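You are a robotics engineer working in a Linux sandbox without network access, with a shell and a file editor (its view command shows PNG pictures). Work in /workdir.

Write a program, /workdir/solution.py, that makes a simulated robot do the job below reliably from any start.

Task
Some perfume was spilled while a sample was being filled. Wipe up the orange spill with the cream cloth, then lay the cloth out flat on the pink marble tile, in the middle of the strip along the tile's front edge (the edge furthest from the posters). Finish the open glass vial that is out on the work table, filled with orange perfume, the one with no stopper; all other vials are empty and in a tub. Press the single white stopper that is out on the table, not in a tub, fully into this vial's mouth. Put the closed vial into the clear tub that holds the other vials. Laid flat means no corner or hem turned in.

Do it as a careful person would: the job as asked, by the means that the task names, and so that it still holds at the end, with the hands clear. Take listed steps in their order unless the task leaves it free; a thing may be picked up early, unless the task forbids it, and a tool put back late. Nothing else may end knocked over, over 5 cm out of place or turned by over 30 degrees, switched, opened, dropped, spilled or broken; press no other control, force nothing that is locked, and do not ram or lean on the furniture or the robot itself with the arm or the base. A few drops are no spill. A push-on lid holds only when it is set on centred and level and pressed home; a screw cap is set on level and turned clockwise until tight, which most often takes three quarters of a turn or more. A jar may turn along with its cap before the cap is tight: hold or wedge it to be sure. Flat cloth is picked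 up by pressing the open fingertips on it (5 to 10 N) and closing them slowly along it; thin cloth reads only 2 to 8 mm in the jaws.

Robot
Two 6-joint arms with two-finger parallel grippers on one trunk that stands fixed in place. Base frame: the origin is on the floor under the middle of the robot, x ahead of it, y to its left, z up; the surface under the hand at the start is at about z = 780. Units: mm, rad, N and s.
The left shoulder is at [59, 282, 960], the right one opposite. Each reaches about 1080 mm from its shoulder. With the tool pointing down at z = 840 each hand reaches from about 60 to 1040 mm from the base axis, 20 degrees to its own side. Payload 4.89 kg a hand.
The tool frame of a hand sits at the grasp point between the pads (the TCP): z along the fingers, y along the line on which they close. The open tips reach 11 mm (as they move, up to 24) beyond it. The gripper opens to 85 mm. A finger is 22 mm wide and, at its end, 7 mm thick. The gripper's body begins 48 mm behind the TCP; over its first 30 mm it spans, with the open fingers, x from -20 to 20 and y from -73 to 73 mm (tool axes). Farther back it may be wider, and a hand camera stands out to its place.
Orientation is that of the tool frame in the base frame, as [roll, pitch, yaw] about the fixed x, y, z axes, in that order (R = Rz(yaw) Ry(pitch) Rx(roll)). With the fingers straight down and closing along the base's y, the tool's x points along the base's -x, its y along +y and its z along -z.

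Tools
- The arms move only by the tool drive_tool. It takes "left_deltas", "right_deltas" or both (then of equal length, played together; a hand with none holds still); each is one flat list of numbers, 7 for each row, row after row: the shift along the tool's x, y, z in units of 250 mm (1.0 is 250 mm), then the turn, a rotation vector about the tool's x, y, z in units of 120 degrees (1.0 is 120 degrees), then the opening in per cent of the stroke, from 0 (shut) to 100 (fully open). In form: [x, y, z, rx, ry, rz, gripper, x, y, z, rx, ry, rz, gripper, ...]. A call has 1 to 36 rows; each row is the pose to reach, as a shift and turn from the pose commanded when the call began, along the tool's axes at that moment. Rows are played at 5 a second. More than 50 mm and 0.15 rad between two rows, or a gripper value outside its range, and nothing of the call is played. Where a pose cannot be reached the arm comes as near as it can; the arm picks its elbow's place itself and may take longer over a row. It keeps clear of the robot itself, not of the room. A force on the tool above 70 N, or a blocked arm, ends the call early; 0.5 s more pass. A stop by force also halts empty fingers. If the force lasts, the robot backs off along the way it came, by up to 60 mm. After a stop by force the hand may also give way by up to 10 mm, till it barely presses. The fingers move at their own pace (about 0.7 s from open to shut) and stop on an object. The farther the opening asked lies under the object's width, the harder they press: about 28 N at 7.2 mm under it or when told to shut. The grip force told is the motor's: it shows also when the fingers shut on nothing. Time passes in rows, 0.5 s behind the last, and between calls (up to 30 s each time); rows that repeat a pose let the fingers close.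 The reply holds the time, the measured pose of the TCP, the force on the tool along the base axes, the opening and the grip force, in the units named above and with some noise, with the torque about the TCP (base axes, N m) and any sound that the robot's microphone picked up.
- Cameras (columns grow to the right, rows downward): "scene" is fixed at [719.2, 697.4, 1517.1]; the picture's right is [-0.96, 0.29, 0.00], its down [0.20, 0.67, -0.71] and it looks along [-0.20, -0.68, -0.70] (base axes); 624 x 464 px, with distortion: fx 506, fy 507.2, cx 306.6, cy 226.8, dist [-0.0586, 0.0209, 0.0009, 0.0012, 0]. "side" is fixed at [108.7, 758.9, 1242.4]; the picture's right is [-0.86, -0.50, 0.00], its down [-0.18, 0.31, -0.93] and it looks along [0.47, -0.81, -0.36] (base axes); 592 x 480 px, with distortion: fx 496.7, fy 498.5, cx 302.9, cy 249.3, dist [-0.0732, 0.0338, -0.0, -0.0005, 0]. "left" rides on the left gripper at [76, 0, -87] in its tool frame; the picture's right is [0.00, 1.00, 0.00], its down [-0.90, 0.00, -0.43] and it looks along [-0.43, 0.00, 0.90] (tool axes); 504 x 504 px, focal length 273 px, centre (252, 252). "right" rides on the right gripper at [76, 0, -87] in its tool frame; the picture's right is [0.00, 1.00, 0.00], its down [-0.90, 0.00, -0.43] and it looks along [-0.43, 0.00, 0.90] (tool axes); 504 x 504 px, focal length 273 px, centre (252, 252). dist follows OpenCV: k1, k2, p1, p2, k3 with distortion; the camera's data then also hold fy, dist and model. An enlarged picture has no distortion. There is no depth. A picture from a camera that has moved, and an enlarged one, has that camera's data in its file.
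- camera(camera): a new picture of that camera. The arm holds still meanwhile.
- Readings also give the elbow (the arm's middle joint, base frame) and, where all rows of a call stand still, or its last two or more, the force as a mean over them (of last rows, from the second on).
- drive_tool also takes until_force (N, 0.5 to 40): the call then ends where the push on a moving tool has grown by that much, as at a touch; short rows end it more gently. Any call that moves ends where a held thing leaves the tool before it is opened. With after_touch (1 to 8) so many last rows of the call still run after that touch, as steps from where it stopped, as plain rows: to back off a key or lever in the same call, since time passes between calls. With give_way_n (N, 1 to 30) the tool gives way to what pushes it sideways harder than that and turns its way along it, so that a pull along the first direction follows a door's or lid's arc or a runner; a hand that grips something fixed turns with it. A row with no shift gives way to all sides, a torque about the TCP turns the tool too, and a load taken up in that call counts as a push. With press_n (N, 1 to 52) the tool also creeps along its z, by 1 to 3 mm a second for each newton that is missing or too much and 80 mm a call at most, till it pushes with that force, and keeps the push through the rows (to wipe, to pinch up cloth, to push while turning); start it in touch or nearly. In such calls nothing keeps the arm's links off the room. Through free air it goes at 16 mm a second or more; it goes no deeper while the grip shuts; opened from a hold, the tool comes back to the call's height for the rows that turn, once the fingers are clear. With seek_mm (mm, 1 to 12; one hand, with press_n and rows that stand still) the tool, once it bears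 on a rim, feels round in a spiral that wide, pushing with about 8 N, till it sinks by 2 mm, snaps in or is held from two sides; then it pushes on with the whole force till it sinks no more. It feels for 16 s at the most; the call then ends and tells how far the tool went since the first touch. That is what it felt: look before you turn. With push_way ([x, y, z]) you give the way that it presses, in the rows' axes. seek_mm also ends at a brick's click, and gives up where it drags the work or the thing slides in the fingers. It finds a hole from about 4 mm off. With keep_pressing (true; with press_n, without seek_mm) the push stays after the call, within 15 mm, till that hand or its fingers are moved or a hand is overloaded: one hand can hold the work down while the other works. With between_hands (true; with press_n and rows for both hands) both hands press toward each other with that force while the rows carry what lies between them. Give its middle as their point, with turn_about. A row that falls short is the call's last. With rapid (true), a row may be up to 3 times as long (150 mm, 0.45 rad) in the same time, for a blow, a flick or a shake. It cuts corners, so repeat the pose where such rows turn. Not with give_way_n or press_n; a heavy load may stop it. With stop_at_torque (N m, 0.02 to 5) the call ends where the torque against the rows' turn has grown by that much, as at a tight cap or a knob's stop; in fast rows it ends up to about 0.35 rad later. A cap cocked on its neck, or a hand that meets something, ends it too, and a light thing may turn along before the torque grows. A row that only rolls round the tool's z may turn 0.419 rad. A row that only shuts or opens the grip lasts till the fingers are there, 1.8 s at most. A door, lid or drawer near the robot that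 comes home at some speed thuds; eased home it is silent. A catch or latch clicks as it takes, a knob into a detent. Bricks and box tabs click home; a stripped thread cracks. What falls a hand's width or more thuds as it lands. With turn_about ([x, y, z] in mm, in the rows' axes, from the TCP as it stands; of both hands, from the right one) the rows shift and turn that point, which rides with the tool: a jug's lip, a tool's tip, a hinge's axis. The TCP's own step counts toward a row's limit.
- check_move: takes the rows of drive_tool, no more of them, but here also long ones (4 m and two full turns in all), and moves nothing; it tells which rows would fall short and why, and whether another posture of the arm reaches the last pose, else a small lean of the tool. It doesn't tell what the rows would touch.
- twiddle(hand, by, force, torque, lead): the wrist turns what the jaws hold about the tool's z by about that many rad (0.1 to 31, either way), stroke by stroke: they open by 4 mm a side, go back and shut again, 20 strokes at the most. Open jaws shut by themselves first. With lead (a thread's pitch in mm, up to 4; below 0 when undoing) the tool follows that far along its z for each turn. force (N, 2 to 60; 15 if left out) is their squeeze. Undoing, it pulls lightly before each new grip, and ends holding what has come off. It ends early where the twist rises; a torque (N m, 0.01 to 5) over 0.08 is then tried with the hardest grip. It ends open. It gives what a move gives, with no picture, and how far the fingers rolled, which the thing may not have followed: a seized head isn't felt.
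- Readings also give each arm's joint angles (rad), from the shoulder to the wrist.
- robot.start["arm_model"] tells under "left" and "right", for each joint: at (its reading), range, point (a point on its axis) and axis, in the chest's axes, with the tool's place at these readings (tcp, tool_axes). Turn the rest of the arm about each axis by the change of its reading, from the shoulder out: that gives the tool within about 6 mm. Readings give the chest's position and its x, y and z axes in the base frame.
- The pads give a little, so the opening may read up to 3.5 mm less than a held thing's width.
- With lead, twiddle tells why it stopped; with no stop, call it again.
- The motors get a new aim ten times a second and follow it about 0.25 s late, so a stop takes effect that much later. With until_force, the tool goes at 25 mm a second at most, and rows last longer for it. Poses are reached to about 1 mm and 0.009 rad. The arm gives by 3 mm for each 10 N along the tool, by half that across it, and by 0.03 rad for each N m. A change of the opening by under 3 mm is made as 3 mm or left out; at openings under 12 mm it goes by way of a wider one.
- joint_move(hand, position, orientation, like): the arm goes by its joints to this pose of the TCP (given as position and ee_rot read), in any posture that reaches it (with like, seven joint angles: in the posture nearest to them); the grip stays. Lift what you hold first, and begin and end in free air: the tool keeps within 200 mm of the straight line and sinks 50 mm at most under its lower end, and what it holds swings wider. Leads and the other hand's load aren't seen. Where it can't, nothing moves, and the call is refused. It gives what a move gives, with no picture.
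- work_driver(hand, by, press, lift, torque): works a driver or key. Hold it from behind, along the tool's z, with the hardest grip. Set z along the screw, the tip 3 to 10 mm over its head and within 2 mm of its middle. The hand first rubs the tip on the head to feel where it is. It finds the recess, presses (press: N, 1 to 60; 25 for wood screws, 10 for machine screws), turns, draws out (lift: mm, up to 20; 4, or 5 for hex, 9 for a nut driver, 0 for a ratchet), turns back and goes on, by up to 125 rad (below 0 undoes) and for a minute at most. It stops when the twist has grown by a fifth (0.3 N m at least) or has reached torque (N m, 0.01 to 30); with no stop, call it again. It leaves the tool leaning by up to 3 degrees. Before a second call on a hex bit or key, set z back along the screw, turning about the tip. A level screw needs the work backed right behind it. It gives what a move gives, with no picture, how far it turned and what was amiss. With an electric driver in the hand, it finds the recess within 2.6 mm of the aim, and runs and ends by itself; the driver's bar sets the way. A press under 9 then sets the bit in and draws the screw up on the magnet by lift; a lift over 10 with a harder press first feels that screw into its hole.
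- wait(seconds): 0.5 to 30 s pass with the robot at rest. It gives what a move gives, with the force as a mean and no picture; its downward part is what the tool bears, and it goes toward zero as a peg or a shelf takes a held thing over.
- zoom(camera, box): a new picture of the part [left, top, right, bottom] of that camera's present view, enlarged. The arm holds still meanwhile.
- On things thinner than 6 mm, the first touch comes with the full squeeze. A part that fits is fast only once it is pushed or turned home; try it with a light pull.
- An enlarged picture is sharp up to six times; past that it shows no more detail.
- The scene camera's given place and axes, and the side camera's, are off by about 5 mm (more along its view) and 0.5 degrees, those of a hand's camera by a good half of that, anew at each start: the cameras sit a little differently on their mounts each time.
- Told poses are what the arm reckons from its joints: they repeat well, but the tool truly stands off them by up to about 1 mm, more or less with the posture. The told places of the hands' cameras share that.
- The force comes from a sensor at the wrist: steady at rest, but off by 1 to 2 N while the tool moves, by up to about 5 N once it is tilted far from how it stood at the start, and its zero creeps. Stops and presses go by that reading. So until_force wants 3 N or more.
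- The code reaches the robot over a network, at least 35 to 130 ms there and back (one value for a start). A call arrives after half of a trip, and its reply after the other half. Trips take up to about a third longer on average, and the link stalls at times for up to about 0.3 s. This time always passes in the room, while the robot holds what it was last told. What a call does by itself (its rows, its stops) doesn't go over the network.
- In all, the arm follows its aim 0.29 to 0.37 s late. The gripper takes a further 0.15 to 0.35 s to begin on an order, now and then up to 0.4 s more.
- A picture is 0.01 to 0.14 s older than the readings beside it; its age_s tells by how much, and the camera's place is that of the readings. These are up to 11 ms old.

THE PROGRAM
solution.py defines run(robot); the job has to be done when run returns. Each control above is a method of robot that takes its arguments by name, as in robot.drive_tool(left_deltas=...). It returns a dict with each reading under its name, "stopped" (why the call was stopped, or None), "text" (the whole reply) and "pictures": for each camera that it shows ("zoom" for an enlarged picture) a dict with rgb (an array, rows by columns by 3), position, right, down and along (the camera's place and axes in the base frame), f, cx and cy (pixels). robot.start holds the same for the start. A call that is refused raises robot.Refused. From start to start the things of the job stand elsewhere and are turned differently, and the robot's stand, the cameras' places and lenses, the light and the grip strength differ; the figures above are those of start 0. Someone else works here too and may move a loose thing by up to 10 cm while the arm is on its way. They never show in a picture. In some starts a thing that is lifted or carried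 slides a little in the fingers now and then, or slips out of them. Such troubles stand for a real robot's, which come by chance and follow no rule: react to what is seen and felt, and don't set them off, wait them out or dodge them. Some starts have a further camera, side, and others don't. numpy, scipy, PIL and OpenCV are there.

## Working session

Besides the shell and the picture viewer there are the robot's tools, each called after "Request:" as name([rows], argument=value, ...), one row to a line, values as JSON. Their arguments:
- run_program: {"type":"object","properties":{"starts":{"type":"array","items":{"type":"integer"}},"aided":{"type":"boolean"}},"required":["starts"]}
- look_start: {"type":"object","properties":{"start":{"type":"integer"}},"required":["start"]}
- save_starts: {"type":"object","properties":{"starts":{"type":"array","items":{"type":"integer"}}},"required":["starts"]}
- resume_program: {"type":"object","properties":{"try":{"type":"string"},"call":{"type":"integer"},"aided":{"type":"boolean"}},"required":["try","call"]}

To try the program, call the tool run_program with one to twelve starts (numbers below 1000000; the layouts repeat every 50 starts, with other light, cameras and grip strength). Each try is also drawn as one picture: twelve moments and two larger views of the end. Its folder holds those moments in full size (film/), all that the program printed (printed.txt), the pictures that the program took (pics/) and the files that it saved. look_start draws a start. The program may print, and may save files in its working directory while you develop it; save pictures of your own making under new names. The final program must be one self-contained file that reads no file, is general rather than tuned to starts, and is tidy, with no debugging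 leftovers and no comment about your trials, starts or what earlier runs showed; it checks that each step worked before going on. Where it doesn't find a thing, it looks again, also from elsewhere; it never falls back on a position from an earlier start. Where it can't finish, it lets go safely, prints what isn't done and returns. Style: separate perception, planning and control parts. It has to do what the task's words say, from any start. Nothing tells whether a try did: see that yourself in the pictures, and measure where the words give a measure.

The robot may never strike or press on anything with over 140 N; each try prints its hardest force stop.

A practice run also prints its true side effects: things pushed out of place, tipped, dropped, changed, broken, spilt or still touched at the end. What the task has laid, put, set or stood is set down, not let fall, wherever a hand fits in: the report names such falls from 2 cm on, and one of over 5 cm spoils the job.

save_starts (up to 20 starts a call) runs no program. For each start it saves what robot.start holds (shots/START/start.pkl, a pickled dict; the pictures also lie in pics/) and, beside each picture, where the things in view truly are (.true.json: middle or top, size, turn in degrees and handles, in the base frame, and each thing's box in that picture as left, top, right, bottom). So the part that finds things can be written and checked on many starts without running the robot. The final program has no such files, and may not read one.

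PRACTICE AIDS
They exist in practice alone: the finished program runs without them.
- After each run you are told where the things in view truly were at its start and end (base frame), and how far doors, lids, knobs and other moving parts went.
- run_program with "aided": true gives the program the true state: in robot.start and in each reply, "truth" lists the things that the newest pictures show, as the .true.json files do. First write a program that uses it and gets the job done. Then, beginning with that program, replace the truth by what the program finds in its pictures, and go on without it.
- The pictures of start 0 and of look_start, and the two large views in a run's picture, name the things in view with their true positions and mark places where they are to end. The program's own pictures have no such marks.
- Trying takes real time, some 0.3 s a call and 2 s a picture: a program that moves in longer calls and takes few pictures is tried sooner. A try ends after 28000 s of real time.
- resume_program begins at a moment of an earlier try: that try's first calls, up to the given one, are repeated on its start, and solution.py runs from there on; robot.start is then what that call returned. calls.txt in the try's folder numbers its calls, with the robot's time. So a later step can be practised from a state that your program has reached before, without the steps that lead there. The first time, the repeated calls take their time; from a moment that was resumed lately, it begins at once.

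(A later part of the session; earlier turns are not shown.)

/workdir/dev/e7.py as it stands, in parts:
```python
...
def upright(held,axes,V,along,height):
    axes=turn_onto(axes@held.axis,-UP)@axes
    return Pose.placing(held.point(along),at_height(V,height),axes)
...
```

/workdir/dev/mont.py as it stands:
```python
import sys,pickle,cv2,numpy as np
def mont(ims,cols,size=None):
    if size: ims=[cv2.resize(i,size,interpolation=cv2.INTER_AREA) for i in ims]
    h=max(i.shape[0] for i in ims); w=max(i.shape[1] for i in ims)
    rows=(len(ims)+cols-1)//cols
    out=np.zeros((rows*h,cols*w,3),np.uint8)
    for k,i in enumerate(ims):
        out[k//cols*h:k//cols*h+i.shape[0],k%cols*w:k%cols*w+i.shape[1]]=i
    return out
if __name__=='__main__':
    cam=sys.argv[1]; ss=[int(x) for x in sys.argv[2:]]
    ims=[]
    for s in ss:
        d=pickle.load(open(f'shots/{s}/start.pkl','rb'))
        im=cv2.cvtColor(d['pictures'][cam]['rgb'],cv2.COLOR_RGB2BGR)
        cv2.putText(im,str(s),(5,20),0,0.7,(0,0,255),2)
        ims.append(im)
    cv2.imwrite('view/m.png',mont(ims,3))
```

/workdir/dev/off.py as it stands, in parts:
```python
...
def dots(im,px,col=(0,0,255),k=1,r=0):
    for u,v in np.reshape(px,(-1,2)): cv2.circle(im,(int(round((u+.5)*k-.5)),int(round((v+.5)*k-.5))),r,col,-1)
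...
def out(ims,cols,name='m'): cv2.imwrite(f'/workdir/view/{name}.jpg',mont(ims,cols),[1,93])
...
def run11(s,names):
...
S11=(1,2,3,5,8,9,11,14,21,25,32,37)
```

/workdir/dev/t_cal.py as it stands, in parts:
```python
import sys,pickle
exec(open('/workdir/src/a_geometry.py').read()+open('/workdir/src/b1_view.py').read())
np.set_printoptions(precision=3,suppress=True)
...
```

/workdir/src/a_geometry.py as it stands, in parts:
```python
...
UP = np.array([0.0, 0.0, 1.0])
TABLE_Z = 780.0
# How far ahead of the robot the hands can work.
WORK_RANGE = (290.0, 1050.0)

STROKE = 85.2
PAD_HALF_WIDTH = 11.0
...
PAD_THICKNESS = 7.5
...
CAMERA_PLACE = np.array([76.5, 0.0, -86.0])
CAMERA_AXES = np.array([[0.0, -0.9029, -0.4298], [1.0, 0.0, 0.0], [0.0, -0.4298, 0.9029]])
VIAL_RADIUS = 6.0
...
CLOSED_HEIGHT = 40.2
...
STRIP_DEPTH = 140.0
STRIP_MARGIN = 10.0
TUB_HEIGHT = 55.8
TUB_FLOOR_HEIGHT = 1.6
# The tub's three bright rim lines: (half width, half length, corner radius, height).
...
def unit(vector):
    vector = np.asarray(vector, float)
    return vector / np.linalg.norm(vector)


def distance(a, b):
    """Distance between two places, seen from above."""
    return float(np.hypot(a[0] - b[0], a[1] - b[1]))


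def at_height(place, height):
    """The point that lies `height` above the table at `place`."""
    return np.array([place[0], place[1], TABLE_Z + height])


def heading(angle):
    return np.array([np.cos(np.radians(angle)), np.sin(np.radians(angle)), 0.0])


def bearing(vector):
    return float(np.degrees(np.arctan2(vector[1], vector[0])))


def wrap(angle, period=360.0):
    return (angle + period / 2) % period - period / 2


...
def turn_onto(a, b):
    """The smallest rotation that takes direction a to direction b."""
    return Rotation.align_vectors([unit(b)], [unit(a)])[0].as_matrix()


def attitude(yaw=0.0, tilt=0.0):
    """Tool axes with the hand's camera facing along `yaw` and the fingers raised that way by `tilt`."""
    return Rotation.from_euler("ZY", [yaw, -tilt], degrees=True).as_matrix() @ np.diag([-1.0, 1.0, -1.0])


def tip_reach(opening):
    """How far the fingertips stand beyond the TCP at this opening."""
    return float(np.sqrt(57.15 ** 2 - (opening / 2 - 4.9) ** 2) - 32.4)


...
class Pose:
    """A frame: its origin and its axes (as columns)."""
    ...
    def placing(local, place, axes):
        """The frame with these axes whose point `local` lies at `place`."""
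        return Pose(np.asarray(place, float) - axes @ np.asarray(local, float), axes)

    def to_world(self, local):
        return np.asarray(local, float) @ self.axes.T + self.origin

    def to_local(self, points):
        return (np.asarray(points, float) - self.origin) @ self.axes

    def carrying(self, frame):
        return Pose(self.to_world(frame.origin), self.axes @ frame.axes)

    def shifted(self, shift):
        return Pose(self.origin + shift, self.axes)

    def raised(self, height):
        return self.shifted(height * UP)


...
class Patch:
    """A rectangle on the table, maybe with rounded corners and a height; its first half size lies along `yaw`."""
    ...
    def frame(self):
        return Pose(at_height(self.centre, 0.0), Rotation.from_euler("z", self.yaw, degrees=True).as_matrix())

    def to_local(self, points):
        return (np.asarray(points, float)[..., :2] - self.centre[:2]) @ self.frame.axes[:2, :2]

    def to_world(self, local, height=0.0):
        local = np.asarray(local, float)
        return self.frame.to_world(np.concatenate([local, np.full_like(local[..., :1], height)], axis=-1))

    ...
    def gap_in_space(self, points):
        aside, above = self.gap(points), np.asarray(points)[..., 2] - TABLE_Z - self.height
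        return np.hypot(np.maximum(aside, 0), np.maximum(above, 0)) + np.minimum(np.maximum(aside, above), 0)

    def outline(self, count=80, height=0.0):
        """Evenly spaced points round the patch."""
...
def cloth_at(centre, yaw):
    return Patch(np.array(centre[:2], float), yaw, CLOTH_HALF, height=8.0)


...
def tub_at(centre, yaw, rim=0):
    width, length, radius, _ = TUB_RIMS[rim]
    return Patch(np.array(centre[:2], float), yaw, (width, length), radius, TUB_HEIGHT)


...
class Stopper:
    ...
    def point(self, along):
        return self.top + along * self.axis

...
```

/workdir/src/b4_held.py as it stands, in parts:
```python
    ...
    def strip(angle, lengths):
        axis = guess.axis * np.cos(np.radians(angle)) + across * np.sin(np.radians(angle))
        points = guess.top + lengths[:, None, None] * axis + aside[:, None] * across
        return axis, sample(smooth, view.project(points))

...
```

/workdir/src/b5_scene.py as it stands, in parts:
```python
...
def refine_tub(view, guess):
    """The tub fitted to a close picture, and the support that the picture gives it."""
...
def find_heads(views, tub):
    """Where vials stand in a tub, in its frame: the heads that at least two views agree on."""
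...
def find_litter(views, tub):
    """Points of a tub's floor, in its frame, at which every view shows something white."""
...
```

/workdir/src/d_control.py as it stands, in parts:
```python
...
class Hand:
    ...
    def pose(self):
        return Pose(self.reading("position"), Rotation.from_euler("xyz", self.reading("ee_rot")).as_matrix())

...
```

```bash
cd /workdir && cat > src/c_planning.py <<'EOF'
# ======================================================================================
# Planning
# ======================================================================================

SHOULDERS = {"left": np.array([59.0, 282.0]), "right": np.array([59.0, -282.0])}
CLOTH_OPENING = 60.0
APPROACH_OPENING = 28.0
RELEASE_OPENING = 16.5
GRIP_OPENING = 6.0
HELD_WIDTH = 11.5
STOPPER_PICK_TILT = -41.0
STOPPER_SET_TILT = 40.0
# The corner of the pads that goes down beside a lying stopper, and the part of the pads that holds a vial.
PAD_CORNER = np.array([-PAD_HALF_WIDTH, 0.0, tip_reach(HELD_WIDTH)])
PAD_GRIP = np.array([0.0, 0.0, tip_reach(HELD_WIDTH) - 7.0])
VIAL_GRIP_HEIGHT = 33.0


def hand_shape(opening):
    """Spheres that cover the hand and its camera, in the tool frame: (centres, radii)."""
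    tip, half = tip_reach(opening), opening / 2
    finger = [(x, half + 3.75, tip - back, 5.0) for x in (-6.5, 0.0, 6.5) for back in (4, 12, 20, 28)]
    finger += [(0, half + 10, tip - 42, 13), (0, half + 16, tip - 58, 17), (0, half / 2 + 32, -72, 20)]
    body = [(0, 0, -95, 42), (0, 0, -135, 46), (0, 0, -180, 52), (0, 0, -240, 65),
            (76, 0, -100, 30), (45, 0, -125, 28), (-55, 0, -140, 32)]
    spheres = np.vstack([finger, np.array(finger) * [1, -1, 1, 1], body])
    return spheres[:, :3], spheres[:, 3]


def clearance(poses, opening, obstacles):
    """The least room between the hand, in any of these poses, and the obstacles."""
    centres, radii = hand_shape(opening)
    points = np.array([pose.to_world(centres) for pose in poses])
    return min((np.min(thing.gap_in_space(points) - radii) for thing in obstacles), default=np.inf)


def hand_gap(pose, opening, other_pose, other_opening):
    (centres, radii), (others, other_radii) = hand_shape(opening), hand_shape(other_opening)
    spans = np.linalg.norm(pose.to_world(centres)[:, None] - other_pose.to_world(others), axis=2)
    return np.min(spans - radii[:, None] - other_radii)


def patch_gap(patches, thing):
    """The least room, seen from above, between any of the patches and a thing."""
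    return min(min(patch.gap(thing.outline(40)).min(), thing.gap(patch.outline(40)).min()) for patch in patches)


def outward_yaw(side, place):
    """The direction in which an arm reaches for this place."""
    return bearing(np.array(place[:2]) - SHOULDERS[side])


def yaws_near(yaw, span=90, step=15):
    return [yaw + change for change in sorted(range(-span, span + 1, step), key=abs)]


def tips_at(place, height, opening, axes):
    return Pose.placing([0.0, 0.0, tip_reach(opening)], at_height(place, height), axes)


def viewing(target, span, axes, offset=0.0):
    """The pose from which the camera sees the target from `span` away, `offset` above the picture's middle."""
    return Pose.placing(CAMERA_PLACE + CAMERA_AXES @ [0.0, -offset, span], target, axes)


def work_area(strip):
    """The part of the table where the job's things can be: as wide as the tile, short of the stock at the back."""
    near, far = strip.to_local([WORK_RANGE[0], strip.centre[1]])[0], STOCK_SETBACK
    return Patch(strip.to_world([(near + far) / 2, 0.0])[:2], strip.yaw, ((far - near) / 2, strip.half[1]))


def squared(cloth, centre, strip):
    """The cloth at another place, turned the short way until it is square with the tile."""
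    return cloth_at(centre, cloth.yaw + wrap(strip.yaw - cloth.yaw, 90.0))


def sweep(cloth, goal):
    """The cloth at every 10 mm or 3 degrees of its way to the goal."""
    count = int(np.ceil(max(distance(cloth.centre, goal.centre) / 10, abs(goal.yaw - cloth.yaw) / 3, 2)))
    return [cloth_at(cloth.centre + share * (goal.centre - cloth.centre), cloth.yaw + share * (goal.yaw - cloth.yaw))
            for share in np.linspace(0, 1, count + 1)]


def plan_pull(cloth, goal, obstacles):
    """Poses in which the fingertips draw the cloth to the goal by its leading side, so that it can't ruck up."""
    way = bearing(goal.centre - cloth.centre) - (goal.yaw - cloth.yaw) / 2
    across = wrap(way, 180.0)
    for yaw in yaws_near(across, 90, 30):
        for lead in range(40, -1, -5):
            start = tips_at(at_height(cloth.centre, 0) + lead * heading(way), 2.0, CLOTH_OPENING, attitude(yaw))
            tips = start.to_world([[0, side * (CLOTH_OPENING + PAD_THICKNESS) / 2, 0] for side in (-1, 1)])
            if cloth.gap(tips).max() < -16:
                break
        held = Pose(cloth.frame.to_local(start.origin), cloth.frame.axes.T @ start.axes)
        poses = [step.frame.carrying(held) for step in sweep(cloth, goal)]
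        if clearance(poses, CLOTH_OPENING, obstacles) > 4:
            return poses
    return None


def parking_spots(thing, room, keep_off, cloth, area):
    """Places, the nearest first, that leave the wanted room to each group of patches and can be reached low down.

    `room` lists (patches, gap) pairs; `keep_off` are the things that the way there must go round.
    """
    grid = np.moveaxis(np.mgrid[-300:301:10, -300:301:10], 0, -1).reshape(-1, 2) + thing.centre
    local = area.to_local(grid)
    good = (area.gap(grid) < -50) & (grid[:, 0] > min(thing.centre[0], 450)) & (local[:, 0] < area.half[0] - 240)
    for patches, gap in room:
        for patch in patches:
            good &= patch.gap(grid) > gap
    for spot in sorted(grid[good], key=lambda spot: distance(spot, thing.centre)):
        way = np.linspace(thing.centre, spot, 40)
        limits = [(other, 40.0) for other in keep_off] + [(cloth, 25.0)]
        if all(other.gap(way).min() > min(limit, other.gap(thing.centre)) - 1 for other, limit in limits):
            yield spot


def pinch_on_head(stopper, yaw):
    """The upright hand round a lying stopper's head."""
    return tips_at(stopper.point(0.0), 1.0, HELD_WIDTH, attitude(yaw))


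def pinch_at_slant(stopper):
    """The slanting hand round a lying stopper's head, from where a turn of the wrist stands it upright."""
    axes = attitude(wrap(bearing(stopper.axis) + 180), STOPPER_PICK_TILT)
    return Pose.placing(PAD_CORNER, at_height(stopper.point(0.7), 0.0), axes)


def over_vial(held, axes, vial, along, height):
    """The pose in which the held stopper hangs upright with its point `along` at `height` over the vial."""
    return Pose.placing(held.point(along), at_height(vial, height), turn_onto(axes @ held.axis, -UP) @ axes)


def sight_gap(camera, target, obstacles, beyond):
    """The least room between the obstacles and the line of sight to a target, carried on by `beyond`."""
    line = np.linspace(camera, target + beyond * unit(target - camera), 60)
    line = line[line[:, 2] > TABLE_Z]
    return min((thing.gap_in_space(line).min() for thing in obstacles), default=np.inf)


def insertion_stances(vial, tubs):
    """Ways to stopper the vial, the best first: (the right hand's axes, its lowest pose, the left hand's view)."""
    stances = []
    for yaw in yaws_near(outward_yaw("right", vial), 75):
        axes = attitude(yaw, STOPPER_SET_TILT)
        low = Pose.placing(PAD_CORNER, at_height(vial, CLOSED_HEIGHT) + 6 * heading(yaw), axes)
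        path = [low, low.raised(40), low.shifted(-40 * axes[:, 2] + 20 * UP)]
        if clearance(path, APPROACH_OPENING, tubs) < 8:
            continue
        for turn in (-90, -110, -70):
            watch = viewing(at_height(vial, 40), 290, attitude(yaw + turn, 35))
            eyes = [pose.to_world(CAMERA_PLACE) for pose in (path[1], watch)]
            if min(hand_gap(pose, APPROACH_OPENING, watch, STROKE) for pose in path) < 25 \
                    or min(sight_gap(eye, at_height(vial, 5), tubs, 0) for eye in eyes) < 2:
                continue
            cluttered = sum(sight_gap(eye, at_height(vial, 55), tubs, 300) < 10 for eye in eyes)
            awkward = abs(yaw - outward_yaw("right", vial)) + 1.5 * abs(turn + 90) + max(-90 - yaw - turn, 0)
            stances.append((awkward + 60 * cluttered, axes, low, watch))
    return [stance[1:] for stance in sorted(stances, key=lambda stance: stance[0])]


def vial_grip(place, axes, floor=0.0):
    return Pose.placing(PAD_GRIP, at_height(place, floor + VIAL_GRIP_HEIGHT), axes)


def tub_inside(height):
    """The free room in a tub at this height, in its own frame."""
    share = height / TUB_HEIGHT
    return Patch(np.zeros(2), 0.0, (45.5 + 10.5 * share, 71.5 + 10.5 * share), 14.0 + 8.0 * share)


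def plan_stowing(tub, heads, litter, tilt):
    """Spots for the vial in the tub's frame, the roomiest first: (room, spot, the hand's yaw)."""
    spots = np.moveaxis(np.mgrid[-38:39, -64:65], 0, -1).reshape(-1, 2).astype(float)
    neighbours = cKDTree(np.vstack([heads, [[1e3, 1e3]]]))
    on_floor = cKDTree(np.vstack([litter, [[1e3, 1e3]]])).query(spots)[0] - VIAL_RADIUS + 3.0
    room = np.min([neighbours.query(spots)[0] - 2 * VIAL_RADIUS, 1.5 - tub_inside(0).gap(spots) - VIAL_RADIUS], axis=0)
    spots, room = spots[room > 3], np.minimum(room, on_floor)[room > 3]
    tip = tip_reach(RELEASE_OPENING)
    pads = np.array([(x, side * (RELEASE_OPENING / 2 + PAD_THICKNESS), tip - back)
                     for x in np.linspace(-PAD_HALF_WIDTH, PAD_HALF_WIDTH, 7) for side in (-1, 1)
                     for back in (0, 8, 16, 24, 32)])
    pads = np.vstack([pads, pads * [1, 0.55, 1]])
    choices = []
    for yaw in range(-90, 91, 5) if len(spots) else ():
        points = vial_grip(tub.centre, attitude(yaw, tilt), TUB_FLOOR_HEIGHT).to_world(pads)
        heights, flat = points[:, 2] - TABLE_Z, spots[:, None] + tub.to_local(points)
        low = heights < TUB_FLOOR_HEIGHT + CLOSED_HEIGHT + 4
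        walls = [-tub_inside(height).gap(flat[:, index]) for index, height in enumerate(heights) if height < TUB_HEIGHT]
        total = np.min([room, neighbours.query(flat[:, low])[0].min(axis=1) - VIAL_RADIUS, np.min(walls, axis=0)], axis=0)
        choices.append((float(total.max()), spots[np.argmax(total)], float(yaw)))
    return sorted(choices, key=lambda choice: -choice[0])


EOF
python3 - <<'EOF'
p='/workdir/src/a_geometry.py'; s=open(p).read()
s=s.replace('''# How far ahead of the robot the hands can work.
WORK_RANGE = (290.0, 1050.0)
''','''NEAREST_WORK = 290.0
''')
s=s.replace("STRIP_MARGIN = 10.0\n","STRIP_MARGIN = 10.0\nSTOCK_SETBACK = 340.0\n")
open(p,'w').write(s)
p='/workdir/src/c_planning.py'; s=open(p).read()
s=s.replace("WORK_RANGE[0]","NEAREST_WORK"); open(p,'w').write(s)
EOF
cat > dev/t_tub3.py <<'EOF'
exec(open('/workdir/dev/off.py').read())
ims=[]
for s in S11:
    vs,T,e=run11(s,('tub0','tub1','tub2'))
    tub=[t for t in T if t['name']=='vial tub'][0]; t0=time.time()
    f=[refine_tub(v,tub_at(np.array(tub['top'][:2])+[3,-3],tub['yaw']+2)) for v in vs]; t=max(f,key=lambda a:a[1])[0]
    h=find_heads(vs,t); l=find_litter(vs,t)
    ch=plan_stowing(t,h,l,0); c2=plan_stowing(t,h,l,20)
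    print(s,[round(q,2) for _,q in f],len(h),len(l),ch[0],c2[0],round(time.time()-t0,1))
    im=np.full((380,260,3),255,np.uint8); px=lambda p:(np.array(p)*2+[130,190])
    for p in h: cv2.circle(im,tuple(px(p).astype(int)),12,(0,0,0),1)
    dots(im,px(l),(0,0,255),r=1); dots(im,px(tub_inside(30).outline(200)[:,:2]),(255,0,0))
    dots(im,px(Patch(ch[0][1],ch[0][2]-t.yaw,(11,15.75)).outline(100)[:,:2]),(0,160,0)); ims.append(im)
out(ims,6)
EOF
python3 dev/t_tub3.py
```

```text
1 [0.98, 0.91, 0.95] 18 600 (4.0710678118654755, array([ 35., -36.]), 15.0) (3.564423631987653, array([ -9., -39.]), 0.0) 4.3
2 [0.81, 0.88, 0.82] 18 535 (4.343764934517656, array([ 21., -52.]), -65.0) (3.620456671545112, array([-11., -38.]), -45.0) 4.4
3 [0.49, 0.54, 0.41] 18 855 (3.9154199933373146, array([ 28., -48.]), 55.0) (3.148542394775337, array([ -4., -33.]), 80.0) 3.6
5 [0.54, 0.58, 0.51] 18 608 (4.211102550927978, array([ 27., -28.]), -10.0) (4.0710678118654755, array([ 28., -30.]), 0.0) 4.2
8 [0.87, 0.89, 0.89] 18 469 (4.3537690391118815, array([ 35., -35.]), 75.0) (3.660901882646062, array([-13., -37.]), 65.0) 4.2
9 [0.68, 0.68, 0.7] 18 665 (4.203828763064342, array([ 24., -51.]), -30.0) (3.6354143237917995, array([ 35., -33.]), 5.0) 4.0
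11 [0.43, 0.42, 0.48] 18 378 (4.134424283192839, array([ 22., -53.]), 45.0) (3.324555320336759, array([ 35., -36.]), 80.0) 3.9
14 [0.48, 0.54, 0.4] 18 495 (4.197602615063637, array([ 22., -49.]), 55.0) (3.3182202183343446, array([ 34., -31.]), -90.0) 4.2
21 [0.92, 0.83, 0.87] 18 423 (4.0710678118654755, array([ 35., -37.]), 70.0) (3.6329781958473752, array([ -9., -40.]), 55.0) 4.3
25 [0.37, 0.39, 0.52] 18 545 (5.0, array([ 34., -35.]), 40.0) (4.387573227814215, array([ 34., -35.]), 40.0) 4.3
32 [0.37, 0.54, 0.46] 18 695 (3.7716524685015926, array([ 24., -50.]), 55.0) (3.318343495365225, array([ -9., -35.]), 80.0) 3.9
37 [0.8, 0.13, 0.68] 18 615 (4.463632466865773, array([ 19., -53.]), -55.0) (3.5834825833783768, array([-13., -38.]), -30.0) 4.3
```

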